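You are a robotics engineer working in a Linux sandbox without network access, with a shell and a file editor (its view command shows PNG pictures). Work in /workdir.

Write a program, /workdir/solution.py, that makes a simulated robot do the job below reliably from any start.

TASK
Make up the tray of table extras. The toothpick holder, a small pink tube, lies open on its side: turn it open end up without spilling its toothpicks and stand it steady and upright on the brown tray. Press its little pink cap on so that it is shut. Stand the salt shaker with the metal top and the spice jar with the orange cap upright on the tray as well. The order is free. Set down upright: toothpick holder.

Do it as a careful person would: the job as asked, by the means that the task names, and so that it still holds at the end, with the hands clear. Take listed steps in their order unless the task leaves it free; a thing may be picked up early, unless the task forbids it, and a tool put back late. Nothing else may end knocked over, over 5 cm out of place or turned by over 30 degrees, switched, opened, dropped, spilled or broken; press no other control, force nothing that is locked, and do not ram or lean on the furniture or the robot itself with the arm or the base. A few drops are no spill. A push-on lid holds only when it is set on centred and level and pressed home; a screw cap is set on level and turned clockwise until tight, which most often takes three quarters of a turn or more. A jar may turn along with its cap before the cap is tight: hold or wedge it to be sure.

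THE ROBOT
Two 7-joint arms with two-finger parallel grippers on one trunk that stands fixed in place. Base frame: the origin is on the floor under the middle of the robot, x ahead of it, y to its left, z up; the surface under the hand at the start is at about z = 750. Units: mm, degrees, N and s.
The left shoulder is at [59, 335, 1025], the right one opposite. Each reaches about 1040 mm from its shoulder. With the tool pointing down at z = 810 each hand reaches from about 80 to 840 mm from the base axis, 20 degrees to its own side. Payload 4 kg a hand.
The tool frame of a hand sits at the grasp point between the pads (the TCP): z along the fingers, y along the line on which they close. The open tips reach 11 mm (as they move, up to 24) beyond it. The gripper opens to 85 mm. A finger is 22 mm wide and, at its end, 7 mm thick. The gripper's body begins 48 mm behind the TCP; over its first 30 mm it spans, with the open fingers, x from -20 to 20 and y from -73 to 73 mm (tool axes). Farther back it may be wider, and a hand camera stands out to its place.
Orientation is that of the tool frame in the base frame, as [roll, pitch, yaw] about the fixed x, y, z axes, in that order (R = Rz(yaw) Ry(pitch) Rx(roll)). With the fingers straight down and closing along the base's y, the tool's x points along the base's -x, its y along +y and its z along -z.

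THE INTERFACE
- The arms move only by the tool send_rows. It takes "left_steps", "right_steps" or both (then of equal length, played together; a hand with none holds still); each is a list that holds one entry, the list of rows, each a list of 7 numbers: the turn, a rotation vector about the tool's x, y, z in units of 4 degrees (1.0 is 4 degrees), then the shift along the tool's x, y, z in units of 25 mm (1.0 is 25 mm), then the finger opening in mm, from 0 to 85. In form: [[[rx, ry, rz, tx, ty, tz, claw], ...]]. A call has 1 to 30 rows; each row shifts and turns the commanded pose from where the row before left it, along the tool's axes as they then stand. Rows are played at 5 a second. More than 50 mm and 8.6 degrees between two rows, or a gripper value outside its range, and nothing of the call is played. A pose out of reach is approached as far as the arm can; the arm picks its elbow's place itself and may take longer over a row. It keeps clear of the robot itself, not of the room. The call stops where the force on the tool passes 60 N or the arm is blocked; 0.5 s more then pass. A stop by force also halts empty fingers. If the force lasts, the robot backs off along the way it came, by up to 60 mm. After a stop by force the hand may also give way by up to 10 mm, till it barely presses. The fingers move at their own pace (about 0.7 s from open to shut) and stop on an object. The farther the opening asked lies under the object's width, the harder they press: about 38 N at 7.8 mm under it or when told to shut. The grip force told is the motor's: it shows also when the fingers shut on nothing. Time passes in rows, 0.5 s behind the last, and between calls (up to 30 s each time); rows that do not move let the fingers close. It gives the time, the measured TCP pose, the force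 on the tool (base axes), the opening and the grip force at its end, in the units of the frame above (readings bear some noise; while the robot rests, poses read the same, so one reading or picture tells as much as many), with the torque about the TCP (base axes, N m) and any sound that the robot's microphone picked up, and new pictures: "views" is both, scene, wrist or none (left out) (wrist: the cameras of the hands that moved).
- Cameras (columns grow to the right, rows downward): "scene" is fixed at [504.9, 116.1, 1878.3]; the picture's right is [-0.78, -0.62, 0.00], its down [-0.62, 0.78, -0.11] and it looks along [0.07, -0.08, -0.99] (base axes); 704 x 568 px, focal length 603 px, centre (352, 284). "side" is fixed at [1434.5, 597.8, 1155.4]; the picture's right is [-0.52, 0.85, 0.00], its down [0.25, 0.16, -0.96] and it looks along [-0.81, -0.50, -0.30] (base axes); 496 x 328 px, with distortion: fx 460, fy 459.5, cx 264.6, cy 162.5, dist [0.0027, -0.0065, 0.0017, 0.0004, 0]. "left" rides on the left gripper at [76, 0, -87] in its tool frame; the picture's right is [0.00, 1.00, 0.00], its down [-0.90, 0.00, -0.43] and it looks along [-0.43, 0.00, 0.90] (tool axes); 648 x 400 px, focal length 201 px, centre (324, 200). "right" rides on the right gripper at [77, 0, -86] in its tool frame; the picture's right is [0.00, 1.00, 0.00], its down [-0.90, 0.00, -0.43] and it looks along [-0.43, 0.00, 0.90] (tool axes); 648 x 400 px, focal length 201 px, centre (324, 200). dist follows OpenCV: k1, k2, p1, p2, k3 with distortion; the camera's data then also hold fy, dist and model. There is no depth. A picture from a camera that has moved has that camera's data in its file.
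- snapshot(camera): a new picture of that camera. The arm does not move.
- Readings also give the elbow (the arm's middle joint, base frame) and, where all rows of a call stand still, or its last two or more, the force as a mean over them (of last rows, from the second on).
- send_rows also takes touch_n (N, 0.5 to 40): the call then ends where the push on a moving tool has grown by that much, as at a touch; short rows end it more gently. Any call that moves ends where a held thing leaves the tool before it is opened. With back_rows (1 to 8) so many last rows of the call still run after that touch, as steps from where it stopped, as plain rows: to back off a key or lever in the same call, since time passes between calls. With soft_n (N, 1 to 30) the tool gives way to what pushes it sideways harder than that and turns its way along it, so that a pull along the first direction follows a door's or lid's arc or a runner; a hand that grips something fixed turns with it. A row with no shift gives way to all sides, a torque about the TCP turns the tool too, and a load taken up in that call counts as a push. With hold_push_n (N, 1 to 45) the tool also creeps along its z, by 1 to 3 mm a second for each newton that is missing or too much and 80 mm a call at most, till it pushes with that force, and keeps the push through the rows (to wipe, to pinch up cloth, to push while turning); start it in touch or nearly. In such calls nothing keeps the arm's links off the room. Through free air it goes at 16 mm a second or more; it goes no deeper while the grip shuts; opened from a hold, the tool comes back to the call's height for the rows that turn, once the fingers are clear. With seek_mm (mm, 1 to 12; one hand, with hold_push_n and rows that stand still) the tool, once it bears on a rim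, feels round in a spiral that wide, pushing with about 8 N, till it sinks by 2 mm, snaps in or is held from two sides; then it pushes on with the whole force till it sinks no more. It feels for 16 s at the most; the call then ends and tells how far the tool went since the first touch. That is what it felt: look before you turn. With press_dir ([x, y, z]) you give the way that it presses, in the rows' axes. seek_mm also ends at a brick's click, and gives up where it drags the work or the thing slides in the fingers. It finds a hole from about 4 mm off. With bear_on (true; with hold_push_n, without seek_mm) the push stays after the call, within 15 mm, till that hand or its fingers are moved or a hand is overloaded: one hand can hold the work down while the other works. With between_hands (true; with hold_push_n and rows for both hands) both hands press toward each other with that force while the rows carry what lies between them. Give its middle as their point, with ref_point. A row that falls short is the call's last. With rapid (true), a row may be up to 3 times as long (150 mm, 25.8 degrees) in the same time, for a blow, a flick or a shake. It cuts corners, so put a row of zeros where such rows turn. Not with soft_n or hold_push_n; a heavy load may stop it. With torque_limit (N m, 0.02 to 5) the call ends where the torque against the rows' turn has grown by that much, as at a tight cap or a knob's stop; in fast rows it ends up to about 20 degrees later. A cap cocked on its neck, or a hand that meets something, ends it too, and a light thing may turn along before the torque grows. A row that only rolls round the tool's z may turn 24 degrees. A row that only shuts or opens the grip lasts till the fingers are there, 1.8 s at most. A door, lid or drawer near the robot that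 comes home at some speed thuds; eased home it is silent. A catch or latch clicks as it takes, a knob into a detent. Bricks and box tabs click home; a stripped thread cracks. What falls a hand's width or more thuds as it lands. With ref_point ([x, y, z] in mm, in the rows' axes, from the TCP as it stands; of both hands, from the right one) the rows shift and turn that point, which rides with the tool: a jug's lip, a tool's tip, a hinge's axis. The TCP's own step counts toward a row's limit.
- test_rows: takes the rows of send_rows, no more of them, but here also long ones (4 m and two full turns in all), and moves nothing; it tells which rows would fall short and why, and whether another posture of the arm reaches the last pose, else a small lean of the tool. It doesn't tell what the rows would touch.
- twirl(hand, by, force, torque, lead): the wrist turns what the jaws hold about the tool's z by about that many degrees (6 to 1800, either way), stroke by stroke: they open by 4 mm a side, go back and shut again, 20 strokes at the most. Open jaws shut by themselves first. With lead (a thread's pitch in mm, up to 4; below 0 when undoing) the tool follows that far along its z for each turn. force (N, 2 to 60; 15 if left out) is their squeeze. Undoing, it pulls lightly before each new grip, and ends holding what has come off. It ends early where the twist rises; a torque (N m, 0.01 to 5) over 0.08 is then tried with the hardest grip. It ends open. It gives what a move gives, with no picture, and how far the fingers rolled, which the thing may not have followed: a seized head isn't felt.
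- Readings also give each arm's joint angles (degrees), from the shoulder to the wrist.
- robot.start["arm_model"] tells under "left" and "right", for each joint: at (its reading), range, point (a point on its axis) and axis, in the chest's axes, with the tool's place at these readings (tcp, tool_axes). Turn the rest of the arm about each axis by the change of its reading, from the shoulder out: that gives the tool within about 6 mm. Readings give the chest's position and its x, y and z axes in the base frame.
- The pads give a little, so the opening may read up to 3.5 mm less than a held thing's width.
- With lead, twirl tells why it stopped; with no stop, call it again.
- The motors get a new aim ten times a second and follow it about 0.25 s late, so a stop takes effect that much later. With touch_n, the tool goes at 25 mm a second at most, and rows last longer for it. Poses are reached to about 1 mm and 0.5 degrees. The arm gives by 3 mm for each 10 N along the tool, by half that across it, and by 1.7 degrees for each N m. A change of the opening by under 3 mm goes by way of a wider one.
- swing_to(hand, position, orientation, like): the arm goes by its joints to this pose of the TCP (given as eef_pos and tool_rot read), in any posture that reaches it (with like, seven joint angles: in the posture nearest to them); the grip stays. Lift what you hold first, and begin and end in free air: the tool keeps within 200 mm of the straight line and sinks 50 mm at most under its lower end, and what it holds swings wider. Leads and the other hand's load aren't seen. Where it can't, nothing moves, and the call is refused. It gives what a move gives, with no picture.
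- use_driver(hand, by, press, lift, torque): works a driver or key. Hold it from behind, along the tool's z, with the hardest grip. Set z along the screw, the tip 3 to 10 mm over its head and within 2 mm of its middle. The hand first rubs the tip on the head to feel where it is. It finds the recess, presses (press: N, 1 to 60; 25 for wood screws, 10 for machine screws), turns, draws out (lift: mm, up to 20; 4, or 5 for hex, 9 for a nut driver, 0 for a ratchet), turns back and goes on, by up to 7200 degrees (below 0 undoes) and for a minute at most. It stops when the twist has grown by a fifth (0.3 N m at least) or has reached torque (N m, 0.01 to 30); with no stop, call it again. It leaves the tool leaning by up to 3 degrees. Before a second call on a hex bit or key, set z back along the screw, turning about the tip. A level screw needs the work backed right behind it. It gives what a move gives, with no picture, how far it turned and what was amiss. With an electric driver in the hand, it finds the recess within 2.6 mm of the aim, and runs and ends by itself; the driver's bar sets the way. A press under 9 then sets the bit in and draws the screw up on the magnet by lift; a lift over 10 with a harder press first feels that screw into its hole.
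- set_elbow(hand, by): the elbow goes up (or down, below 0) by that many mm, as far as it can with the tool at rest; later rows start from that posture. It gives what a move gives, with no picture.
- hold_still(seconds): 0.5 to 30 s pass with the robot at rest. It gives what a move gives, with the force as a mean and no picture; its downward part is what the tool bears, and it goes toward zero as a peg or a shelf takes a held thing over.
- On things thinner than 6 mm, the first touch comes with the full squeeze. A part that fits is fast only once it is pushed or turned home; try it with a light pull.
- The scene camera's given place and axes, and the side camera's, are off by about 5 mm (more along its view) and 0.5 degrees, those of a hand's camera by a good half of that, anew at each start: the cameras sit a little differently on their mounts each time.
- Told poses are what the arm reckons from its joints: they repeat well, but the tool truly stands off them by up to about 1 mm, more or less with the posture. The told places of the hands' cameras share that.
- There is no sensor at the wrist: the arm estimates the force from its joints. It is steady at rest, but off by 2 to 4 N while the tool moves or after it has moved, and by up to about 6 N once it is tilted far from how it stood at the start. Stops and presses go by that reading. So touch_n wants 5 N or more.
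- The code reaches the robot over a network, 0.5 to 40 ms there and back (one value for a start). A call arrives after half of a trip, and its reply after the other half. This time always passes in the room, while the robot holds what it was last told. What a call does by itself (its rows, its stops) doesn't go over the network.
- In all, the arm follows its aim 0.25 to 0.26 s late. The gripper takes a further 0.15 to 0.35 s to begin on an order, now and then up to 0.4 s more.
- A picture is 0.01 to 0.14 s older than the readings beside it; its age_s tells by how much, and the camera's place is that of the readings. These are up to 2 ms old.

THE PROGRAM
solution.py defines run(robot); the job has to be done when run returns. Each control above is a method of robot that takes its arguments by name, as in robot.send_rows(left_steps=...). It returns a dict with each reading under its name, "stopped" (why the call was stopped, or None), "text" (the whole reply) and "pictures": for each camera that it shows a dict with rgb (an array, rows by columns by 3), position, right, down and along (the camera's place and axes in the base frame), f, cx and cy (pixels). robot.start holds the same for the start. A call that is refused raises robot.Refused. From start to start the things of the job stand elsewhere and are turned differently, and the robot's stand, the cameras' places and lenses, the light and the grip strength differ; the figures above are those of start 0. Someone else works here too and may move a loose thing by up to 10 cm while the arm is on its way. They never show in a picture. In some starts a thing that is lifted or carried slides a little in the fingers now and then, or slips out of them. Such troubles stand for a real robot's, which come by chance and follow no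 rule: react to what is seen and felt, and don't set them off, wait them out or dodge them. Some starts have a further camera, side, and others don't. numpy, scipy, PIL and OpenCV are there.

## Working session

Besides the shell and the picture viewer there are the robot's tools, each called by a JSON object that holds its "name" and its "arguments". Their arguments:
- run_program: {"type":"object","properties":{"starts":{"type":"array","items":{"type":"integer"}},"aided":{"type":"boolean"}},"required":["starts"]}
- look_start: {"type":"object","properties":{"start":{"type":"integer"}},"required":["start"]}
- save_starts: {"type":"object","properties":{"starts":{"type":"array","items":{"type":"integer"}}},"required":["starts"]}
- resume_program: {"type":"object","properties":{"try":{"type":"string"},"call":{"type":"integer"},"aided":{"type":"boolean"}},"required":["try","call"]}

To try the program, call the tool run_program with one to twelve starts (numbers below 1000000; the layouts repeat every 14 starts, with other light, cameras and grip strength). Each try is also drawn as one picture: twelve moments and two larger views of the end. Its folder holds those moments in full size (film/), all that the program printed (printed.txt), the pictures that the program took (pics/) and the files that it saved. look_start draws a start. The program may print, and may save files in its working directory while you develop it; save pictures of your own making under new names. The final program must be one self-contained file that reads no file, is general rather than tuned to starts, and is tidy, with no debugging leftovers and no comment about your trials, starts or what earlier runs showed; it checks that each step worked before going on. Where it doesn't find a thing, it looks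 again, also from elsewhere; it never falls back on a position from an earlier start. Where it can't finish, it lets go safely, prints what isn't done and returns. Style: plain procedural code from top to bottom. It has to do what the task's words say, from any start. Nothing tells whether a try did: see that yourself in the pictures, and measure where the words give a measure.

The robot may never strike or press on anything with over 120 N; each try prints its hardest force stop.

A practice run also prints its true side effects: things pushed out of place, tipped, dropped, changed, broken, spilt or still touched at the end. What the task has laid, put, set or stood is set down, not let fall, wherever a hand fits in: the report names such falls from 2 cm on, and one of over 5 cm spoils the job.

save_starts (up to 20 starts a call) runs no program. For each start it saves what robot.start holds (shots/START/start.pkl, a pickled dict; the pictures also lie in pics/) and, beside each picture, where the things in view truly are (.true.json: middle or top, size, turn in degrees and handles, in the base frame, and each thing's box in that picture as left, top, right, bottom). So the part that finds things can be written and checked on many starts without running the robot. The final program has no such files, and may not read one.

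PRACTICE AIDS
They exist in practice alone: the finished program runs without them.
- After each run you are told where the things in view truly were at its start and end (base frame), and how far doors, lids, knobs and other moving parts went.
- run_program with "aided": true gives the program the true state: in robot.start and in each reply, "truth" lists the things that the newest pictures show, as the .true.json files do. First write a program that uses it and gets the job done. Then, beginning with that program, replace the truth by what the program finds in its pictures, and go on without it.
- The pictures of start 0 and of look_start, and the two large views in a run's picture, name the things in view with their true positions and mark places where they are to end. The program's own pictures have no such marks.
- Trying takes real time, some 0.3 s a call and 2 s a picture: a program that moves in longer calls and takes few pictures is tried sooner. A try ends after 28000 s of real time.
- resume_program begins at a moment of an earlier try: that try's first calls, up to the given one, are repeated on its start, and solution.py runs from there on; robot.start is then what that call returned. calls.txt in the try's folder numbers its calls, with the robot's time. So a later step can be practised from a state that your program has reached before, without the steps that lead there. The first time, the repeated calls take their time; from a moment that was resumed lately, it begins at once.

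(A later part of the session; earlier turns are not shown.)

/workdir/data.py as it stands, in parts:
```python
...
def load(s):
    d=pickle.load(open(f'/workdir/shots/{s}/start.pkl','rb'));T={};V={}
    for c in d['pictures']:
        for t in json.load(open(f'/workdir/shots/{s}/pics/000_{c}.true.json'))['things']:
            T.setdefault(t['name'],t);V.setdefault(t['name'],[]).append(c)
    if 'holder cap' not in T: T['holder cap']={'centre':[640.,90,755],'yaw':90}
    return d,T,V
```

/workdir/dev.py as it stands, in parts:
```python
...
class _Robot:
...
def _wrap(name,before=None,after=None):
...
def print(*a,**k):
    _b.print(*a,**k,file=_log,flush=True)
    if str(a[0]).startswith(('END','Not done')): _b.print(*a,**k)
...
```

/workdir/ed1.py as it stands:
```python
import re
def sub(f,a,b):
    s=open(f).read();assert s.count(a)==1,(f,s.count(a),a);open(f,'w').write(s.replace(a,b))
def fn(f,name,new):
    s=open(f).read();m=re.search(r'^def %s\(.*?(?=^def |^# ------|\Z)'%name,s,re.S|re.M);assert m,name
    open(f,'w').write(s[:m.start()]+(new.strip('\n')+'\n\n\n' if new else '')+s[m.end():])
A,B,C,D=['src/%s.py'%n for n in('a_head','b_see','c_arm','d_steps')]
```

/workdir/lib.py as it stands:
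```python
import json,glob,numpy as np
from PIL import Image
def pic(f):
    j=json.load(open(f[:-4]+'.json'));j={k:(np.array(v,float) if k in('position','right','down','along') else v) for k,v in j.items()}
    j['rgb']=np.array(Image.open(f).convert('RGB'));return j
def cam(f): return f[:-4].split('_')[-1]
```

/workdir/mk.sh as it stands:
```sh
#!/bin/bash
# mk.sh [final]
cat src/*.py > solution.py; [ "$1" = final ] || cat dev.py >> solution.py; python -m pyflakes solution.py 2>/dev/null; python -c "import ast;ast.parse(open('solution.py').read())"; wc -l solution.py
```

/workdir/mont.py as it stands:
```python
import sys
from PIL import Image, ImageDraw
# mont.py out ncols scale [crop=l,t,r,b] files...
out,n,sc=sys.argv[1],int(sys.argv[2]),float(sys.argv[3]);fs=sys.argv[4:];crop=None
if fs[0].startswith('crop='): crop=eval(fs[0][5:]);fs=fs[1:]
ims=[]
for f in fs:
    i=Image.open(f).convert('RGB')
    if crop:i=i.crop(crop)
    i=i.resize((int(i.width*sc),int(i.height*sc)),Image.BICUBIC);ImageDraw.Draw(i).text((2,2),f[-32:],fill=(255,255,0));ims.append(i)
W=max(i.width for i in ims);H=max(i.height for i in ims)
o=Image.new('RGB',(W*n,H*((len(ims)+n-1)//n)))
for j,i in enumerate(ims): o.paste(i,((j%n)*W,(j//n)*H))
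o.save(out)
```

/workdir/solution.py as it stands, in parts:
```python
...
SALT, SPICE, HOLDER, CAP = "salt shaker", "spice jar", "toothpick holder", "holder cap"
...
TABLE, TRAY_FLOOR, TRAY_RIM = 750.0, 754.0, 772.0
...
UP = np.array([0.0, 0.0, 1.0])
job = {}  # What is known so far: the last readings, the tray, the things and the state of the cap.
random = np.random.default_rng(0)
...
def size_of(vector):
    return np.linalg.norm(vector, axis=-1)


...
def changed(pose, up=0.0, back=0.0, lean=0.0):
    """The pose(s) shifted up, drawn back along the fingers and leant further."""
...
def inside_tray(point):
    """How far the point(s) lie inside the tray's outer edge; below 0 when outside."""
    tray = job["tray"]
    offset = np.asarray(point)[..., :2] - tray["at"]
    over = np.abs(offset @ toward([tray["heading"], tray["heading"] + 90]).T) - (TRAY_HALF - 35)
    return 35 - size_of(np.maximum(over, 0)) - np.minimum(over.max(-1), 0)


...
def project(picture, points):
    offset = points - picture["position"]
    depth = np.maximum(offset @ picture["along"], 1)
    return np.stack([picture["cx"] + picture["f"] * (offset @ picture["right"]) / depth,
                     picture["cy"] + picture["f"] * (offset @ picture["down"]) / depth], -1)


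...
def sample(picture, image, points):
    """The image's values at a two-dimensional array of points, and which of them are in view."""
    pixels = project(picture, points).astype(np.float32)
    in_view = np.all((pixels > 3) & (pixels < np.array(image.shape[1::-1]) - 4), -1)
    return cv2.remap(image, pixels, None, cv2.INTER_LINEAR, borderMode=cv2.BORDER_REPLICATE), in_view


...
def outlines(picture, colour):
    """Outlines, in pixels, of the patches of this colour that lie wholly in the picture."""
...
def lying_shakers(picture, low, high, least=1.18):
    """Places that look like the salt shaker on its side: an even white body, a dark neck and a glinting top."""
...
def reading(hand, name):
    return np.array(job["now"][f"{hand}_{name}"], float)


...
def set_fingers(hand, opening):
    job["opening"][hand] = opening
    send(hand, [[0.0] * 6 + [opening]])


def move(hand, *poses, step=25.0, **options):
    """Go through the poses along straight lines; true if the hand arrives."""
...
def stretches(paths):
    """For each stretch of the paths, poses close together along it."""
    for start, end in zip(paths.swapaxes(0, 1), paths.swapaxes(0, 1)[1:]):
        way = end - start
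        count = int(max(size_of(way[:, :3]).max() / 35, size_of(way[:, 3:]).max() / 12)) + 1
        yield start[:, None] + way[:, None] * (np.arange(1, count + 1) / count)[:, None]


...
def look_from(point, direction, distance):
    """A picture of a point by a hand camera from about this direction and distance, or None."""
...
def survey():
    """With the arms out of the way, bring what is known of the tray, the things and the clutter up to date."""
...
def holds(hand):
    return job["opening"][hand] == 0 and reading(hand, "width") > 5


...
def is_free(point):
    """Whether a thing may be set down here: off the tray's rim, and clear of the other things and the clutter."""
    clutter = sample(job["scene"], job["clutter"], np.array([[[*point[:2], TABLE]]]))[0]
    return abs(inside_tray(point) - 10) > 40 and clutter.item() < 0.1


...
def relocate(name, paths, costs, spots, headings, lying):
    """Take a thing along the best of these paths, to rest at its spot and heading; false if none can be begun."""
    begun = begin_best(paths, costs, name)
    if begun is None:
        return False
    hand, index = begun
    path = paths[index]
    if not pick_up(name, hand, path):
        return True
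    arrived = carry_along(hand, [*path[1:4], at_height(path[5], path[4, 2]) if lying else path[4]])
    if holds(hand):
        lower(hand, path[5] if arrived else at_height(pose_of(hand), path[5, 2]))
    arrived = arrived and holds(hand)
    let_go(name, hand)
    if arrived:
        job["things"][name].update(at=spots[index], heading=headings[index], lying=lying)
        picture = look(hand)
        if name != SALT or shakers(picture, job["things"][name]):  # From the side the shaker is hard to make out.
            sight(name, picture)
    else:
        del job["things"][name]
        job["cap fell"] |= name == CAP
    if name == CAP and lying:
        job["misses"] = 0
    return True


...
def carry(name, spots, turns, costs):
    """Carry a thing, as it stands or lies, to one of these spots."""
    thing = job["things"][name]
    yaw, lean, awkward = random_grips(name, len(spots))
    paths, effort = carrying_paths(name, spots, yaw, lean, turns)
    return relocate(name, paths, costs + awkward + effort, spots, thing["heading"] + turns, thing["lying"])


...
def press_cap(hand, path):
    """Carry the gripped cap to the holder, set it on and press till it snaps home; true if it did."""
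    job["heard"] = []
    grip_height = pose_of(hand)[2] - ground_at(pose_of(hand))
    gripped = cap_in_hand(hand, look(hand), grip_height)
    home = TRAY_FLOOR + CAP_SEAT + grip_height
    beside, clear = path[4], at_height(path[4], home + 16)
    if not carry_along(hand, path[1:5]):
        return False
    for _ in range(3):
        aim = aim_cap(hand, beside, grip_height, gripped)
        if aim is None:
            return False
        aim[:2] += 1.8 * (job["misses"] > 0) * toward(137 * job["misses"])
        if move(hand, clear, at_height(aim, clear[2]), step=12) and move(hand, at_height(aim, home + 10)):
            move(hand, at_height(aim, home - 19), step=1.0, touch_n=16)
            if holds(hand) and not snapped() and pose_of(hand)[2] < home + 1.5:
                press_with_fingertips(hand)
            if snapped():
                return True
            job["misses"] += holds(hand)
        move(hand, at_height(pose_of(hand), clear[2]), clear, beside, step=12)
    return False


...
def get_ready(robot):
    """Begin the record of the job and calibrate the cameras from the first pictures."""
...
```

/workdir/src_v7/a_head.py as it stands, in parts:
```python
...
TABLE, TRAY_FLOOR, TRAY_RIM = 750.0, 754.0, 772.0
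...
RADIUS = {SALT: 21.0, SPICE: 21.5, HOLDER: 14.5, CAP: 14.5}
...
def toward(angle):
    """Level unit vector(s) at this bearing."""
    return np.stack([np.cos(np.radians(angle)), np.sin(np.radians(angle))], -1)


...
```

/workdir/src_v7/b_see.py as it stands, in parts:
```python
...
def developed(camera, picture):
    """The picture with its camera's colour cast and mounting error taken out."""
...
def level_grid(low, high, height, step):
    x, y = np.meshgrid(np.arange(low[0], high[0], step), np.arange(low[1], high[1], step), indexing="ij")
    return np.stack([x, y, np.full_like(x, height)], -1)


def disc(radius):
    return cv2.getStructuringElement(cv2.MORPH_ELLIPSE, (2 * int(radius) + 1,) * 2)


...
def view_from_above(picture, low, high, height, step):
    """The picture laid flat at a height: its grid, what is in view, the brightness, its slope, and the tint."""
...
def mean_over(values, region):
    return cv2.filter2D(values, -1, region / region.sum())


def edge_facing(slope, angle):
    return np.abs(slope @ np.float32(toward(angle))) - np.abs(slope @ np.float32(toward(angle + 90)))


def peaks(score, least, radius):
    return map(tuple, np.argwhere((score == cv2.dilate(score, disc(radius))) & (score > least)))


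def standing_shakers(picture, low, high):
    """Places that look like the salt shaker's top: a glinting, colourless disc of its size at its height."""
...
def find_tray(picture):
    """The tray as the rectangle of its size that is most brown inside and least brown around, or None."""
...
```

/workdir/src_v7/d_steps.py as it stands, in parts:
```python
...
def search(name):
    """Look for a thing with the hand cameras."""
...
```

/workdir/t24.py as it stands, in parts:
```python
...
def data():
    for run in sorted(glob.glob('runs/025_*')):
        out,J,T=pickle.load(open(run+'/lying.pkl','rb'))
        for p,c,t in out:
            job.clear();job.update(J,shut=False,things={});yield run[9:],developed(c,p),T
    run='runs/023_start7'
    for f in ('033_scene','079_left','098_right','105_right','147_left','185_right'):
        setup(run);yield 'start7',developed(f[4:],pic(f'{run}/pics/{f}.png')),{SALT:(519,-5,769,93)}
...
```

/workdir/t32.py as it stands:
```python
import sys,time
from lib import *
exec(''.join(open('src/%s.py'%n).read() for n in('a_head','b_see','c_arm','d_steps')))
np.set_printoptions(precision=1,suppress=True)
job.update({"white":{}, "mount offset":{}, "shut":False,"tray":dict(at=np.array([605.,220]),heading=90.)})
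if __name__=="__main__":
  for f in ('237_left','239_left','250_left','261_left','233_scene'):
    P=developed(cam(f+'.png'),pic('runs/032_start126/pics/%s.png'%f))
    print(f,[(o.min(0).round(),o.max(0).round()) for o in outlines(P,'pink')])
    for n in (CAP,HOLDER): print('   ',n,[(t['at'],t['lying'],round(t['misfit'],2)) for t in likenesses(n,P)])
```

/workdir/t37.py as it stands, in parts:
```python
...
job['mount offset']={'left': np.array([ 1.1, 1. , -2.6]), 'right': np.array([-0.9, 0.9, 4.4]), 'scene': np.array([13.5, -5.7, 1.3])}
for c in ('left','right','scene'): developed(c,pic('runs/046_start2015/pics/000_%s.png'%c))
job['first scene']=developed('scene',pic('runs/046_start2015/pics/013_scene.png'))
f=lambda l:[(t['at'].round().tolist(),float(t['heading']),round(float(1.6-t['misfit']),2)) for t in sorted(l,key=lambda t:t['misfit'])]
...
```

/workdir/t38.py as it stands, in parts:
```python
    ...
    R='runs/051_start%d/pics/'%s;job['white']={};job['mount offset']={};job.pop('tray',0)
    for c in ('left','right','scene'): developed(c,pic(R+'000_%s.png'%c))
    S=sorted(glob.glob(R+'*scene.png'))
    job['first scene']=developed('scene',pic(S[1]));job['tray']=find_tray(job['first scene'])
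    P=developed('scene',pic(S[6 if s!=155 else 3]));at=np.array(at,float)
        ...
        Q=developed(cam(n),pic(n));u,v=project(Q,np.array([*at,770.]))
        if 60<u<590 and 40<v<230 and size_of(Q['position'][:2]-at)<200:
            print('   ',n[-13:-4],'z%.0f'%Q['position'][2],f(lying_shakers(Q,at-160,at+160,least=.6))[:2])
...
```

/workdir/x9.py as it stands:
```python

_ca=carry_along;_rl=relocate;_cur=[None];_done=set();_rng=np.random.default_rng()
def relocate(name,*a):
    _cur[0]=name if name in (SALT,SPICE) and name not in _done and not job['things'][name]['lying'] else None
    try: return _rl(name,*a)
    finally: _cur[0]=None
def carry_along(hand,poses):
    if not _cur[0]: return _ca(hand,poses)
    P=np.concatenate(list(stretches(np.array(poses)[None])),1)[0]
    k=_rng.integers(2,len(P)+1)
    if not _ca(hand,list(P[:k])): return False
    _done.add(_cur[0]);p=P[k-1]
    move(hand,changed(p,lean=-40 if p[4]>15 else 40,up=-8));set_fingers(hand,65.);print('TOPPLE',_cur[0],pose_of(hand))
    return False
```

```bash
cd /workdir; grep -i "inhand" runs/052_start161/log.txt; rm -f v/m.png; python mont.py v/m.png 3 0.7 $(ls runs/052_start161/pics/*left.png | tail -6 | sed -n '1p;2p;6p')
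```

```text
      INHAND #0 spice [-7.5  0.2 11.8] tilt 0 w 41.6 at [328. -37. 800.]
      INHAND #2 spice [-7.5 -0.2 11.8] tilt 0 w 41.6 at [328. -38. 834.]
```

View /workdir/v/m.png

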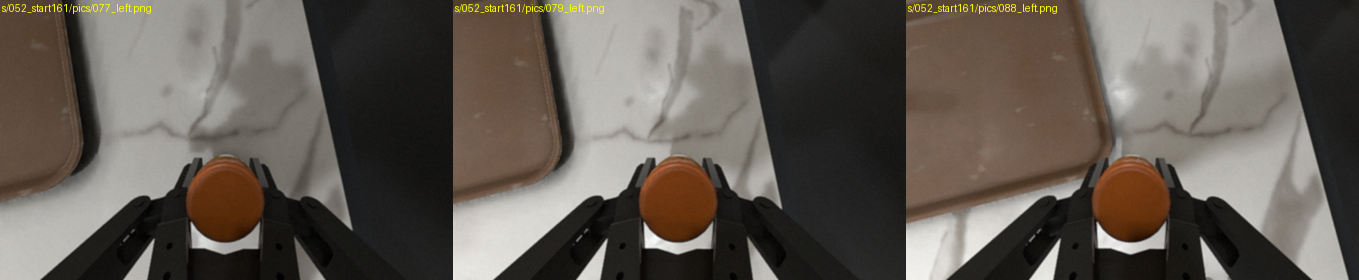

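```bash
cd /workdir; cat > ed14.py <<'E'
from ed1 import *
fn(D,'carry_along','''
def orange_width(hand):
    """How many pixels wide the orange cap of the jar between the fingers shows."""
    picture = look(hand)
    middle = project(picture, reading(hand, "eef_pos"))
    return max((np.ptp(outline[:, 0]) for outline in outlines(picture, "deep orange")
                if size_of(outline.mean(0) - middle) < 100), default=0)


def carry_along(name, hand, poses):
    """Take the held thing through the poses in short stages; true if it arrives.

    A change in the fingers' opening tells that it is sliding out, and so does, for the straight-sided spice jar, a
    cap that shows smaller before the tray's rim.  It is then taken no further than to a free place.
    """
    width, sliding = reading(hand, "width"), False
    shown = orange_width(hand) if name == SPICE and not job["things"][name]["lying"] else 0
    for pose in np.concatenate(list(stretches(np.array(poses)[None])), 1)[0]:
        if not (move(hand, changed(pose, up=30 * sliding), step=18) and holds(hand)):
            return False
        if (sliding or abs(reading(hand, "width") - width) > 1.2
                or shown and -80 < inside_tray(pose) < 30 and orange_width(hand) < 0.9 * shown):
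            if is_free(pose):
                return False
            sliding = True
            move(hand, changed(pose, up=30))
    return holds(hand)
''')
sub(D,'carry_along(hand, [*path','carry_along(name, hand, [*path')
sub(D,'carry_along(hand, path[1:5])','carry_along(name, hand, path[1:5])')
E
python ed14.py; cat >> dev.py <<'E'
_wrap('orange_width',None,lambda r,dt,h:'  orange %.0f'%r)
E
sed -i 's/def carry_along(hand,poses):/def carry_along(name,hand,poses):/; s/_ca(hand,/_ca(name,hand,/g' x9.py
cat > x11.py <<'E'

import pickle,os
_rng=np.random.default_rng();_look=look;_data=[];_ca=carry_along;_top=[]
def _true():
    return np.array(job['robot'].T[SALT][:2]),job['robot'].T[SALT][3]
def look(camera):
    P=_look(camera)
    if SALT in job['robot'].T:
        at,tilt=_true()
        _data.append(dict(P,rgb=None,image=P['image'].astype(np.float16),true=at,tilt=tilt,tray=job.get('tray')));pickle.dump(_data,open('data.pkl','wb'))
    return P
_lk=likenesses
def likenesses(name,picture,known=None):
    if name==SALT and SALT in job['robot'].T and _true()[1]>60:
        at=_true()[0];P=dict(picture,camera='x')
        f=sorted([t for t in lying_shakers(P,at-120,at+120,least=.3) if size_of(t['at']-at)<22],key=lambda t:t['misfit'])
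        return f[:1]
    return _lk(name,picture,known)
def carry_along(name,hand,poses):
    if job['things'][name]['lying']: return _ca(name,hand,poses)
    P=np.concatenate(list(stretches(np.array(poses)[None])),1)[0]
    if not _ca(name,hand,list(P[:2])): return False
    p=P[1];move(hand,changed(p,lean=-40 if p[4]>15 else 40,up=-8));set_fingers(hand,65.)
    return False
def run(robot):
    r=_Robot(robot);get_ready(r);survey()
    a,b=job['things'][SALT]['at'],job['things'][SPICE]['at'];c=job['things'][CAP]['at'];d=job['tray']['at']
    for k in range(6):
        if SALT not in job['things']: break
        w=_rng.dirichlet([.6]*4,20000);s=w@np.array([a,b,c,d])
        s=s[(inside_tray(s)<-55)&(sample(job['scene'],job['clutter'],np.column_stack([s,0*s[:,0]+TABLE])[None])[0][0]<.3)&(size_of(s-job['things'][SALT]['at'])>70)]
        turn=_rng.uniform(-90,90)
        if not len(s): break
        carry(SALT,s,turn+_rng.uniform(-25,25,len(s)),size_of(s-s[0])/40)
        job['things'].pop(SALT,0);survey()
        if k==2 and SALT in job['things']: look_from(np.array([*job['things'][SALT]['at'],TABLE]),UP,330)
    print('END',len(_data))
E
./mk.sh; cat x11.py >> solution.py
```

```text
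1424 solution.py
```

{"name": "run_program", "arguments": {"starts": [162,163,165,166,169,171,174], "aided": true}}

```text
start 162: the program ran to its end; ended at 348 s after 128 calls; force stops 0; side effects: salt shaker was let fall 3 cm into its place; picture: runs/053_start162/film.png
truly, at the start (base frame, mm): toothpick holder middle [429.0, -161.0, 764.0], turned -45.0 degrees; canteen tray middle [548.0, 138.0, 761.0], turned -99.0 degrees; salt shaker middle [860.0, -83.0, 794.0], turned -143.0 degrees; spice jar middle [972.0, -82.0, 800.0], turned 146.0 degrees; jug lid middle [632.0, -402.0, 970.0], turned 28.0 degrees; curry plate middle [446.0, -317.0, 764.0], turned -50.0 degrees; holder cap middle [610.0, -140.0, 755.0], turned -90.0 degrees; tumbler middle [680.0, 495.0, 796.0], turned -90.0 degrees; water jug middle [610.0, -414.0, 859.0], turned 28.0 degrees; mug middle [815.0, 475.0, 797.0], turned 110.0 degrees
truly, at the end (base frame, mm): toothpick holder middle [429.0, -161.0, 764.0], turned -45.0 degrees; canteen tray middle [548.0, 138.0, 761.0], turned -99.0 degrees; salt shaker middle [797.0, -39.0, 794.0], turned -155.0 degrees; spice jar middle [972.0, -82.0, 800.0], turned 146.0 degrees; yoghurt plate middle [446.0, -505.0, 764.0], turned -15.0 degrees
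END 20

start 163: the program ran to its end; ended at 333 s after 128 calls; force stops 0; side effects: salt tipped; picture: runs/053_start163/film.png
truly, at the start (base frame, mm): toothpick holder middle [379.0, -111.0, 764.0], turned -45.0 degrees; canteen tray middle [440.0, 182.0, 761.0], turned 101.0 degrees; salt shaker middle [680.0, 131.0, 794.0], turned -17.0 degrees; spice jar middle [957.0, 62.0, 800.0], turned 29.0 degrees; jug lid middle [582.0, -352.0, 970.0], turned 28.0 degrees; holder cap middle [560.0, -90.0, 755.0], turned -90.0 degrees; water jug middle [560.0, -364.0, 859.0], turned 28.0 degrees; curry plate middle [396.0, -267.0, 764.0], turned -50.0 degrees; chicken scrap middle [730.0, -182.0, 765.0], turned -117.0 degrees; chicken bone middle [745.0, -189.0, 766.0], turned -142.0 degrees; chicken scrap middle [751.0, -209.0, 767.0], turned -70.0 degrees; flatbread piece middle [765.0, -192.0, 758.0]; chicken scrap middle [772.0, -195.0, 765.0], turned -105.0 degrees; bread plate middle [775.0, -205.0, 764.0], turned -80.0 degrees; serving spoon middle [817.0, -207.0, 780.0], turned -125.0 degrees; jug lid middle [651.0, -520.0, 997.0], turned 2.0 degrees
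truly, at the end (base frame, mm): toothpick holder middle [379.0, -111.0, 764.0], turned -45.0 degrees; canteen tray middle [440.0, 182.0, 761.0], turned 101.0 degrees; salt shaker middle [794.0, 38.0, 769.0], turned 85.0 degrees; spice jar middle [957.0, 62.0, 800.0], turned 29.0 degrees; yoghurt plate middle [396.0, -455.0, 764.0], turned -15.0 degrees; paper scrap middle [425.0, -697.0, 751.0], its own corners [[428.0, -664.0, 750.0], [392.0, -705.0, 750.0], [423.0, -731.0, 750.0], [458.0, -689.0, 750.0]], 100% lying open
END 23

start 165: the program ran to its end; ended at 353 s after 149 calls; force stops 0; side effects: salt tipped; picture: runs/053_start165/film.png
truly, at the start (base frame, mm): toothpick holder middle [429.0, -211.0, 764.0], turned -45.0 degrees; canteen tray middle [626.0, 93.0, 761.0], turned 8.0 degrees; salt shaker middle [722.0, -139.0, 794.0], turned 142.0 degrees; spice jar middle [904.0, 240.0, 800.0], turned -92.0 degrees; holder cap middle [610.0, -190.0, 755.0], turned -90.0 degrees; curry plate middle [446.0, -367.0, 764.0], turned -50.0 degrees; jug lid middle [632.0, -452.0, 970.0], turned 28.0 degrees; water jug middle [610.0, -464.0, 859.0], turned 28.0 degrees; chicken scrap middle [780.0, -282.0, 765.0], turned -117.0 degrees; chicken bone middle [795.0, -289.0, 766.0], turned -142.0 degrees; tumbler middle [680.0, 445.0, 796.0], turned -90.0 degrees; chicken scrap middle [801.0, -309.0, 767.0], turned -70.0 degrees; flatbread piece middle [815.0, -292.0, 758.0]; chicken scrap middle [822.0, -295.0, 765.0], turned -105.0 degrees; bread plate middle [825.0, -305.0, 764.0], turned -80.0 degrees; yoghurt plate middle [446.0, -555.0, 764.0], turned -15.0 degrees
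truly, at the end (base frame, mm): toothpick holder middle [429.0, -211.0, 764.0], turned -45.0 degrees; canteen tray middle [626.0, 93.0, 761.0], turned 8.0 degrees; salt shaker middle [620.0, -118.0, 768.0], turned -158.0 degrees; spice jar middle [904.0, 240.0, 800.0], turned -92.0 degrees; yoghurt plate middle [446.0, -555.0, 764.0], turned -15.0 degrees
END 24

start 166: the program ran to its end; ended at 392 s after 162 calls; force stops 0; side effects: salt tipped; picture: runs/053_start166/film.png
truly, at the start (base frame, mm): toothpick holder middle [821.0, 111.0, 764.0], turned 135.0 degrees; canteen tray middle [691.0, -162.0, 761.0], turned 90.0 degrees; salt shaker middle [581.0, 171.0, 794.0], turned 131.0 degrees; spice jar middle [226.0, -142.0, 800.0], turned -65.0 degrees; jug lid middle [617.0, 353.0, 970.0], turned -152.0 degrees; chicken scrap middle [449.0, 209.0, 767.0], turned 110.0 degrees; chicken bone middle [455.0, 189.0, 766.0], turned 38.0 degrees; chicken scrap middle [470.0, 182.0, 765.0], turned 63.0 degrees; chicken scrap middle [428.0, 195.0, 765.0], turned 75.0 degrees; bread plate middle [425.0, 205.0, 764.0], turned 100.0 degrees; flatbread piece middle [435.0, 192.0, 758.0]; water jug middle [640.0, 364.0, 859.0], turned -152.0 degrees; serving spoon middle [383.0, 207.0, 780.0], turned 56.0 degrees; jug lid middle [549.0, 520.0, 997.0], turned -178.0 degrees; potato piece middle [373.0, 397.0, 777.0], turned 52.0 degrees; food tub middle [351.0, 395.0, 788.0], turned 129.0 degrees
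truly, at the end (base frame, mm): toothpick holder middle [821.0, 111.0, 764.0], turned 135.0 degrees; canteen tray middle [691.0, -162.0, 761.0], turned 90.0 degrees; salt shaker middle [467.0, 8.0, 769.0], turned -72.0 degrees; spice jar middle [226.0, -142.0, 800.0], turned -65.0 degrees; jug lid middle [549.0, 520.0, 997.0], turned -178.0 degrees; small bowl middle [288.0, -515.0, 781.0], turned 90.0 degrees; tub lid middle [275.0, 600.0, 754.0], turned 98.0 degrees; tumbler middle [265.0, -400.0, 796.0], turned 90.0 degrees; mug middle [435.0, -525.0, 797.0], turned -70.0 degrees; chicken piece middle [343.0, 416.0, 776.0], turned 152.0 degrees; food tub middle [351.0, 395.0, 788.0], turned 129.0 degrees; chicken piece middle [342.0, 378.0, 777.0], turned 130.0 degrees; potato piece middle [373.0, 397.0, 777.0], turned 52.0 degrees; underplate middle [348.0, 391.0, 764.0], turned 110.0 degrees
END 25

start 169: the program ran to its end; ended at 298 s after 112 calls; force stops 0; side effects: salt tipped; salt shaker was let fall 3 cm into its place; picture: runs/053_start169/film.png
truly, at the start (base frame, mm): toothpick holder middle [429.0, -161.0, 764.0], turned -45.0 degrees; canteen tray middle [539.0, 73.0, 761.0], turned 5.0 degrees; salt shaker middle [930.0, 147.0, 794.0], turned 25.0 degrees; spice jar middle [941.0, -89.0, 800.0], turned -154.0 degrees; jug lid middle [632.0, -402.0, 970.0], turned 28.0 degrees; water jug middle [610.0, -414.0, 859.0], turned 28.0 degrees; curry plate middle [446.0, -317.0, 764.0], turned -50.0 degrees; holder cap middle [610.0, -140.0, 755.0], turned -90.0 degrees; yoghurt plate middle [446.0, -505.0, 764.0], turned -15.0 degrees; jug lid middle [701.0, -570.0, 997.0], turned 2.0 degrees; water jug middle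 [679.0, -571.0, 869.0], turned 2.0 degrees; chicken scrap middle [780.0, -232.0, 765.0], turned -117.0 degrees; chicken bone middle [795.0, -239.0, 766.0], turned -142.0 degrees; chicken scrap middle [801.0, -259.0, 767.0], turned -70.0 degrees; flatbread piece middle [815.0, -242.0, 758.0]; chicken scrap middle [822.0, -245.0, 765.0], turned -105.0 degrees
truly, at the end (base frame, mm): toothpick holder middle [429.0, -161.0, 764.0], turned -45.0 degrees; canteen tray middle [539.0, 73.0, 761.0], turned 5.0 degrees; salt shaker middle [866.0, 102.0, 769.0], turned 80.0 degrees; spice jar middle [941.0, -89.0, 800.0], turned -154.0 degrees; yoghurt plate middle [446.0, -505.0, 764.0], turned -15.0 degrees
END 20

start 171: the program ran to its end; ended at 354 s after 131 calls; force stops 0; side effects: salt shaker was let fall 3 cm into its place; picture: runs/053_start171/film.png
truly, at the start (base frame, mm): toothpick holder middle [379.0, -161.0, 764.0], turned -45.0 degrees; canteen tray middle [520.0, 170.0, 761.0], turned -90.0 degrees; salt shaker middle [890.0, 122.0, 794.0], turned -30.0 degrees; spice jar middle [815.0, 247.0, 800.0], turned 166.0 degrees; jug lid middle [582.0, -402.0, 970.0], turned 28.0 degrees; holder cap middle [560.0, -140.0, 755.0], turned -90.0 degrees; curry plate middle [396.0, -317.0, 764.0], turned -50.0 degrees; water jug middle [560.0, -414.0, 859.0], turned 28.0 degrees; lid middle [815.0, 247.0, 844.0], turned 166.0 degrees; tumbler middle [630.0, 495.0, 796.0], turned -90.0 degrees; chicken scrap middle [730.0, -232.0, 765.0], turned -117.0 degrees; chicken bone middle [745.0, -239.0, 766.0], turned -142.0 degrees; mug middle [765.0, 475.0, 797.0], turned 110.0 degrees; chicken scrap middle [751.0, -259.0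, 767.0], turned -70.0 degrees
truly, at the end (base frame, mm): toothpick holder middle [379.0, -161.0, 764.0], turned -45.0 degrees; canteen tray middle [520.0, 170.0, 761.0], turned -90.0 degrees; salt shaker middle [746.0, 117.0, 794.0], turned -62.0 degrees; spice jar middle [815.0, 247.0, 800.0], turned 166.0 degrees; yoghurt plate middle [396.0, -505.0, 764.0], turned -15.0 degrees; jug lid middle [582.0, -402.0, 970.0], turned 28.0 degrees
END 20

start 174: the program ran to its end; ended at 331 s after 120 calls; force stops 0; side effects: salt tipped; picture: runs/053_start174/film.png
truly, at the start (base frame, mm): toothpick holder middle [379.0, -161.0, 764.0], turned -45.0 degrees; canteen tray middle [460.0, 189.0, 761.0], turned -177.0 degrees; salt shaker middle [797.0, 11.0, 794.0], turned -165.0 degrees; spice jar middle [850.0, 229.0, 800.0], turned 72.0 degrees; jug lid middle [582.0, -402.0, 970.0], turned 28.0 degrees; curry plate middle [396.0, -317.0, 764.0], turned -50.0 degrees; holder cap middle [560.0, -140.0, 755.0], turned -90.0 degrees; water jug middle [560.0, -414.0, 859.0], turned 28.0 degrees; lid middle [850.0, 229.0, 844.0], turned 72.0 degrees; tumbler middle [630.0, 495.0, 796.0], turned -90.0 degrees; chicken scrap middle [730.0, -232.0, 765.0], turned -117.0 degrees
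truly, at the end (base frame, mm): toothpick holder middle [379.0, -161.0, 764.0], turned -45.0 degrees; canteen tray middle [460.0, 189.0, 761.0], turned -177.0 degrees; salt shaker middle [742.0, 104.0, 769.0], turned 80.0 degrees; spice jar middle [850.0, 229.0, 800.0], turned 72.0 degrees; yoghurt plate middle [396.0, -505.0, 764.0], turned -15.0 degrees; jug lid middle [582.0, -402.0, 970.0], turned 28.0 degrees
END 22
```

```bash
cd /workdir; cat > t39.py <<'E'
from t32 import *
import pickle
from multiprocessing import Pool
NM=['min','mean','side','foot','sh','neck','top','grain','flaws','black','flank','dome']
def feats(picture,low,high):
    step = 2.5
    grid, in_view, shade, slope, tints = view_from_above(picture, low, high, TRAY_FLOOR + RADIUS[SALT], step)
    grain = np.abs(shade - cv2.GaussianBlur(shade, (0, 0), 1.5))
    flaws = 2 * size_of(slope) + np.abs(tints).sum(-1) + np.maximum(np.log(0.33) - shade, 0)
    black = mean_over(np.float32(shade < np.log(0.15)), disc(40 / step))
    cells = level_grid((-50, -50), (51, 51), 0, step)[..., :2];F=[]
    for heading in np.arange(0, 360, 7.5):
        along, across = cells @ toward(heading), cells @ toward(heading + 90)
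        foot, body, shoulder, neck, top = ((np.abs(along - middle) < half) & (np.abs(across) < 11)
                                           for middle, half in ((42, 2), (14, 19), (-12, 2), (-20, 5), (-34, 6)))
        crosswise, lengthwise = (np.clip(cv2.dilate(edge_facing(slope, heading + turn), disc(1)) / 0.09, -1, 1) for turn in (0, 90))
        edges = [mean_over(lengthwise, (np.abs(along - 6) < 32) & (np.abs(side * across - 17.5 - along / 16) < 1.5))
                 for side in (-1, 1)] + [mean_over(crosswise, foot), mean_over(crosswise, shoulder)]
        b=mean_over(shade, body)
        flank=np.min([b-mean_over(shade,(np.abs(along-14)<19)&(np.abs(side*across-22)<2.5)) for side in (-1,1)],0)
        dome=mean_over(lengthwise,(np.abs(along+32)<7)&(np.abs(np.abs(across)-12)<3))
        F.append(np.stack([np.min(edges,0),np.mean(edges,0),(edges[0]+edges[1])/2,edges[2],edges[3],np.minimum(b-mean_over(shade,neck),.6),np.minimum(b-mean_over(shade,top),.45),
            np.minimum(mean_over(grain,top),.1),mean_over(flaws,body),black,np.minimum(flank,.2),dome],-1))
    return grid,in_view,np.float32(F)
W0=np.array([.4,.4,0,0,0,.6,0,4,-1,-2,0,0]);W1=np.array([.3,.4,0,0,0,.3,.6,4,-1,-2,.5,.2])
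def one(a):
    P,tag=a;P=dict(P,image=P['image'].astype(np.float32));at=P['true'];R=300 if P['camera']=='scene' else 160
    grid,iv,F=feats(P,at-R,at+R);out=[]
    for W in (W0,W1):
        S=F@W;b=S.argmax(0);s=S.max(0)*iv
        for p in peaks(s,.45,12):
            out.append((F[b[p]][p],size_of(grid[p][:2]-at),b[p]*7.5,grid[p][:2]))
    return dict(tag=tag,cam=P['camera'],z=P['position'][2],lying=P['tilt']>60,c=out,true=at)
if __name__=='__main__':
    A=[]
    for f in sorted(glob.glob('runs/053_*/data.pkl')):
        A+=[(P,f[14:17]+'/%d'%i) for i,P in enumerate(pickle.load(open(f,'rb')))]
    print(len(A),sum(P['tilt']>60 for P,_ in A))
    R='runs/046_start2015/pics/'
    for c in ('left','right','scene'): developed(c,pic(R+'000_%s.png'%c))
    job['first scene']=developed('scene',pic(R+'013_scene.png'))
    for n in sorted(glob.glob(R+'[1-4]*.png'))[:48:2]:
        P=developed(cam(n),pic(n));l=lying_shakers(P,np.array([230.,20]),np.array([550.,340]),least=1.05)
        if l: A.append((dict(P,true=l[0]['at'],tilt=90),'tray'+n[-13:-4]))
    with Pool(8) as p: pickle.dump(p.map(one,A),open('v/ly.pkl','wb'))
E
time python t39.py; cat > t40.py <<'E'
import pickle,numpy as np
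from t39 import NM,W0,W1
from scipy.optimize import minimize
D=pickle.load(open('v/ly.pkl','rb'))
def ev(W,show=False):
    pos=[];neg=[]
    for d in D:
        p=[c[0]@W for c in d['c'] if d['lying'] and c[1]<14];n=[c[0]@W for c in d['c'] if not d['lying'] or c[1]>22]
        if d['lying']: pos.append((max(p,default=0),d['tag'],d['cam'][0],int(d['z'])))
        neg.append((max(n,default=0),d['tag'],d['cam'][0],d['lying']))
    pos.sort();neg.sort(reverse=True)
    print(dict(zip(NM,np.round(W,2).tolist())));print(' pos',len(pos),[(round(float(p[0]),2),*p[1:]) for p in pos[:8]],np.median([p[0] for p in pos]).round(2));print(' neg',[(round(float(p[0]),2),*p[1:]) for p in neg[:6]])
if __name__=='__main__':
    ev(W0);ev(W1)
    X=[];y=[]
    for d in D:
        p=[c for c in d['c'] if d['lying'] and c[1]<14]
        if p: X.append(max(p,key=lambda c:c[0]@W1)[0]);y.append(1)
        for c in d['c']:
            if not d['lying'] or c[1]>22: X.append(c[0]);y.append(-1)
    X=np.array(X,float);y=np.array(y);sd=X.std(0);w=np.where(y>0,5,1)
    r=minimize(lambda v:(w*np.logaddexp(0,-y*((X/sd)@v[:-1]+v[-1]))).sum()+1.5*(v[:-1]**2).sum(),np.zeros(13));W=r.x[:-1]/sd;k=-r.x[-1]
    ev(W/k)
E
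python t40.py
```

```text
154 86
Still running in the background as job /tmp/bash_jobs.1000/6e156ed2f033 (pid 11227).
```

```bash
cd /workdir; kill -- -$(cat /tmp/bash_jobs.1000/6e156ed2f033/pid); nproc; sed -i 's/    with Pool(8) as p: pickle.dump(p.map(one,A),open(.v\/ly.pkl.,.wb.))/    pickle.dump(list(map(one,A)),open("v\/ly.pkl","wb"))/' t39.py; time timeout 500 python t39.py; cat > t40.py <<'E'
import pickle,numpy as np
from t39 import NM,W0,W1
from scipy.optimize import minimize
D=pickle.load(open('v/ly.pkl','rb'))
def ev(W,show=False):
    pos=[];neg=[]
    for d in D:
        p=[c[0]@W for c in d['c'] if d['lying'] and c[1]<14];n=[c[0]@W for c in d['c'] if not d['lying'] or c[1]>22]
        if d['lying']: pos.append((max(p,default=0),d['tag'],d['cam'][0],int(d['z'])))
        neg.append((max(n,default=0),d['tag'],d['cam'][0],d['lying']))
    pos.sort();neg.sort(reverse=True)
    print(dict(zip(NM,np.round(W,2).tolist())));print(' pos',len(pos),[(round(float(p[0]),2),*p[1:]) for p in pos[:8]],np.median([p[0] for p in pos]).round(2));print(' neg',[(round(float(p[0]),2),*p[1:]) for p in neg[:6]])
if __name__=='__main__':
    ev(W0);ev(W1)
    X=[];y=[]
    for d in D:
        p=[c for c in d['c'] if d['lying'] and c[1]<14]
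        if p: X.append(max(p,key=lambda c:c[0]@W1)[0]);y.append(1)
        for c in d['c']:
            if not d['lying'] or c[1]>22: X.append(c[0]);y.append(-1)
    X=np.array(X,float);y=np.array(y);sd=X.std(0);w=np.where(y>0,5,1)
    r=minimize(lambda v:(w*np.logaddexp(0,-y*((X/sd)@v[:-1]+v[-1]))).sum()+1.5*(v[:-1]**2).sum(),np.zeros(13));W=r.x[:-1]/sd;k=-r.x[-1]
    ev(W/k)
E
python t40.py
```

```text
2bash: 11381 Killed                     timeout 500 python t39.py

real	1m29.339s
user	1m17.767s
sys	0m8.981s
Traceback (most recent call last):
  File "/workdir/t40.py", line 4, in <module>
    D=pickle.load(open('v/ly.pkl','rb'))
                  ~~~~^^^^^^^^^^^^^^^^^
FileNotFoundError: [Errno 2] No such file or directory: 'v/ly.pkl'
```

```bash
cd /workdir; sed -i 's/out.append((F\[b\[p\]\]\[p\],/out.append((F[b[p]][p].copy(),/; s/grid\[p\]\[:2\]))$/grid[p][:2].copy()))/' t39.py; time timeout 550 python t39.py && python t40.py
```

```text
154 86
{'min': 0.4, 'mean': 0.4, 'side': 0.0, 'foot': 0.0, 'sh': 0.0, 'neck': 0.6, 'top': 0.0, 'grain': 4.0, 'flaws': -1.0, 'black': -2.0, 'flank': 0.0, 'dome': 0.0}
 pos 110 [(0.0, '163/14', 'l', 947), (0.0, '163/21', 'r', 947), (0.0, '169/15', 'l', 953), (0.0, '169/18', 'l', 952), (0.0, '174/20', 'l', 950), (0.85, '163/17', 'l', 898), (0.89, '174/16', 'l', 896), (0.92, '174/13', 'r', 952)] 1.18
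 neg [(1.24, '162/15', 'l', False), (1.18, '162/5', 'l', False), (1.15, '165/2', 'l', False), (1.15, '162/1', 'l', False), (1.15, '162/18', 'l', False), (1.12, '165/3', 's', True)]
{'min': 0.3, 'mean': 0.4, 'side': 0.0, 'foot': 0.0, 'sh': 0.0, 'neck': 0.3, 'top': 0.6, 'grain': 4.0, 'flaws': -1.0, 'black': -2.0, 'flank': 0.5, 'dome': 0.2}
 pos 110 [(0.0, '163/14', 'l', 947), (0.0, '163/21', 'r', 947), (0.0, '169/15', 'l', 953), (0.0, '169/18', 'l', 952), (0.0, '174/20', 'l', 950), (0.91, '163/17', 'l', 898), (0.92, '174/8', 'l', 952), (1.05, '174/13', 'r', 952)] 1.44
 neg [(1.53, '162/15', 'l', False), (1.49, '162/5', 'l', False), (1.43, '165/17', 'r', True), (1.4, '162/1', 'l', False), (1.4, '169/16', 's', True), (1.39, '169/19', 's', True)]
{'min': 0.65, 'mean': 0.37, 'side': 0.38, 'foot': -0.28, 'sh': 0.33, 'neck': -0.12, 'top': -0.26, 'grain': 1.63, 'flaws': -0.86, 'black': -4.84, 'flank': 0.33, 'dome': 0.3}
 pos 110 [(0.0, '163/14', 'l', 947), (0.0, '163/21', 'r', 947), (0.0, '169/15', 'l', 953), (0.0, '169/18', 'l', 952), (0.0, '174/20', 'l', 950), (0.91, '174/13', 'r', 952), (0.94, '166/22', 'r', 936), (0.94, '165/21', 'l', 948)] 1.28
 neg [(1.21, '163/15', 's', True), (1.2, '163/11', 's', True), (1.16, '162/15', 'l', False), (1.12, '162/1', 'l', False), (1.04, '165/15', 's', True), (1.04, '162/13', 's', False)]
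real	4m33.463s
user	4m9.910s
sys	0m23.649s
```

```bash
cd /workdir; cat > t41.py <<'E'
from t32 import *
import pickle
from t39 import W0,W1
D={d['tag']:d for d in pickle.load(open('v/ly.pkl','rb'))}
tags=sys.argv[1:];O=Image.new('RGB',(300*4,300*((len(tags)+3)//4)))
for k,t in enumerate(tags):
    P=pickle.load(open('runs/053_start%s/data.pkl'%t[:3],'rb'))[int(t[4:])];P['image']=P['image'].astype(np.float32);at=P['true']
    c=sorted(D[t]['c'],key=lambda c:-c[0]@W0);print(t,P['camera'],[((x[3]-at).round().tolist(),x[2],round(float(x[0]@W0),2)) for x in c[:4:2]])
    v=sample(P,P['image'],level_grid(at-75,at+75,775.,.5))[0];v=np.uint8(np.clip(v*330,0,255)).copy();cv2.circle(v,(150,150),3,(255,0,0),-1)
    O.paste(Image.fromarray(v),(k%4*300,k//4*300))
O.save('v/m.png')
E
python t41.py 163/14 163/21 169/15 174/20 163/15 165/3 162/15 174/13
```

```text
163/14 left [([-5.0, -38.0], np.float64(37.5), 0.91), ([0.0, -58.0], np.float64(352.5), 0.86)]
163/21 right [([5.0, -35.0], np.float64(52.5), 0.92), ([15.0, -60.0], np.float64(0.0), 0.86)]
169/15 left [([80.0, -138.0], np.float64(52.5), 1.02), ([0.0, -32.0], np.float64(37.5), 0.98)]
174/20 left [([0.0, -28.0], np.float64(67.5), 0.94), ([18.0, -52.0], np.float64(7.5), 0.87)]
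163/15 scene [([125.0, -285.0], np.float64(285.0), 1.07), ([-5.0, 0.0], np.float64(172.5), 0.94)]
165/3 scene [([-2.0, 0.0], np.float64(90.0), 1.32), ([-232.0, -292.0], np.float64(22.5), 1.12)]
162/15 left [([-25.0, 5.0], np.float64(150.0), 1.24), ([28.0, 10.0], np.float64(60.0), 1.04)]
174/13 right [([-8.0, 30.0], np.float64(300.0), 0.99), ([10.0, -32.0], np.float64(60.0), 0.91)]
```

View /workdir/v/m.png

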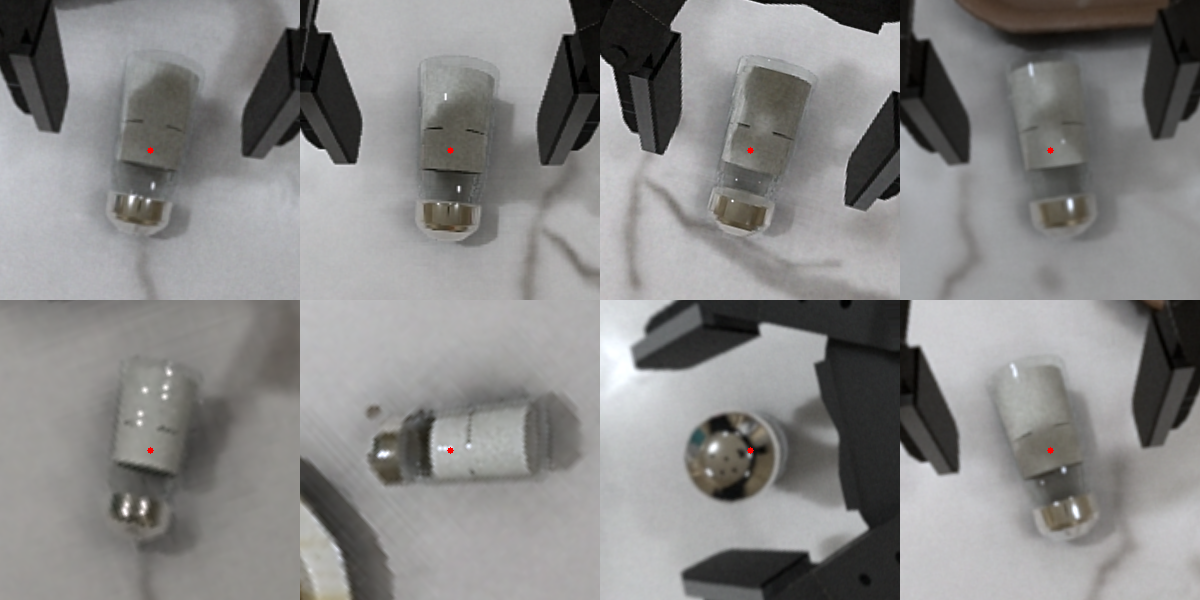

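```bash
cd /workdir; cat > t42.py <<'E'
from t32 import *
import pickle
for f in sorted(glob.glob('runs/053_*/data.pkl')):
    A=[dict(P,image=P['image'].astype(np.float32)) for P in pickle.load(open(f,'rb')) if P['camera']=='scene' or P['position'][2]>1040]
    job['first scene']=A[0];job['tray']=A[1]['tray'];o=[]
    for P in A[1:]:
        at=P['true'];L=sorted(lying_shakers(P,at-200,at+200,least=.5),key=lambda t:t['misfit']);S=sorted(standing_shakers(P,at-100,at+100),key=lambda t:t['misfit'])
        g=lambda t:'%.2f@%.0f'%(1.6-t['misfit'],size_of(t['at']-at))
        o.append(('L' if P['tilt']>60 else 'S')+P['camera'][0]+' l:'+','.join(map(g,L[:2]))+' s:'+','.join(map(g,S[:1])))
    print(f[14:17],' | '.join(o))
E
python t42.py
```

```text
162 Ss l:0.95@46,0.90@28 s:1.58@3 | Ss l:0.93@41,0.88@25 s:1.57@3 | Ss l:0.96@44,0.87@23 s:1.57@1 | Sl l:0.90@22,0.89@198 s:1.33@3 | Ss l:1.01@44,0.89@20 s:1.55@3 | Ss l:0.88@29,0.75@116 s:1.57@3 | Ss l:0.89@44,0.88@20 s:1.55@3
163 Ls l:1.10@4,0.69@59 s:1.18@29 | Ls l:1.13@4,0.88@51 s:1.18@21 | Ls l:0.93@5,0.73@83 s:1.07@34 | Ll l:1.08@2,0.78@50 s: | Ls l:0.94@5,0.73@59 s:1.07@34 | Ls l:0.98@6,0.74@54 s:1.06@31 | Ls l:0.98@6,0.74@54 s:1.06@32
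165 Ls l:1.32@2,0.84@71 s:1.19@18 | Ls l:1.34@0 s:1.14@9 | Ls l:1.36@0,0.91@63 s:1.07@9 | Ll l:1.35@6,0.89@53 s:1.12@22 | Ls l:1.31@0 s:1.27@13 | Ls l:0.99@4,0.84@48 s: | Ls l:1.13@4,1.04@40 s:1.11@36
166 Ls l:1.16@0,0.99@45 s:1.19@5 | Ls l:1.20@5,0.94@36 s:1.27@13 | Ls l:1.18@8,0.93@41 s:1.28@24 | Lr l:1.24@6,1.05@141 s:1.21@20 | Ls l:1.16@8 s:1.30@29 | Ls l:1.03@5 s:1.11@36 | Ls l:1.19@4,0.84@38 s:1.16@46
169 Ss l:0.81@25,0.80@30 s:1.50@4 | Ss l:0.96@40 s:1.52@5 | Ss l:0.98@39 s:1.54@5 | Sl l:0.97@34,0.86@27 s:1.47@4 | Ls l:1.18@2 s:1.08@13 | Ls l:1.19@2,0.63@45 s:1.08@13 | Ls l:1.19@2,0.63@45 s:1.08@13
171 Ss l:0.87@46 s:1.53@1 | Ss l:0.86@35,0.85@33 s:1.53@1 | Ss l:0.99@41 s:1.52@1 | Sl l:0.96@31,0.81@98 s:1.58@3 | Ss l:1.09@39 s:1.55@1 | Ss l:1.07@40,0.77@25 s:1.56@1 | Ss l:0.96@38,0.94@35 s:1.56@1
174 Ss l:0.94@50 s:1.57@3 | Ls l:1.14@5 s: | Ls l:1.12@6 s: | Lr l:1.10@0,0.87@143 s: | Ls l:1.11@6 s: | Ls l:1.16@6,0.80@49 s:1.07@8 | Ls l:1.17@6,0.81@49 s:1.07@8
```

```bash
cd /workdir
cat > t43.py <<'E'
from t32 import *
import re
def prep(R):
    job['white']={};job['mount offset']={};job.pop('tray',0)
    developed('scene',pic(R+'/pics/000_scene.png'));S=sorted(glob.glob(R+'/pics/*scene.png'))
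    job['first scene']=developed('scene',pic(S[1]));job['tray']=find_tray(job['first scene']);return S
def both(f,at,r=110):
    P=developed('scene',pic(f));L=lying_shakers(P,at-r-60,at+r+60,least=.3);S=standing_shakers(P,at-r,at+r)
    g=lambda l:max([1.6-t['misfit'] for t in l if size_of(t['at']-at)<r],default=0)
    return g(L),g(S)
o=[]
for R in sorted(glob.glob('runs/0[34][0-9]_start*'))[::2]:
    try: L=[l for l in open(R+'/log.txt') if re.search(r'TRUE.* salt ',l)][-1].split()
    except Exception: continue
    if L[6]!='798' or not glob.glob(R+'/pics/000_scene.png'): continue
    S=prep(R);l,s=both(S[-1],np.array(L[4:6],float));o.append('%.2f/%.2f'%(l,s))
print('standing on tray l/s',*o)
S=prep('runs/046_start2015');print('lying',*['%.2f/%.2f'%both(f,np.array([385.,170])) for f in S[4:14]])
for R,k,at in (('runs/051_start156',2,(623,311)),('runs/051_start158',2,(585,135)),('runs/051_start158',3,(519,392))):
    S=prep(R);print('%.2f/%.2f'%both(S[k],np.array(at,float)),end=' ')
E
timeout 500 python t43.py
```

```text
standing on tray l/s 0.00/1.33
lying 1.37/1.37 1.34/1.16 1.31/1.27 1.32/1.38 1.32/1.48 1.32/1.30 1.31/1.33 1.33/1.48 1.34/1.49 1.35/1.49
1.35/1.46 1.39/1.35 1.37/1.59 
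```

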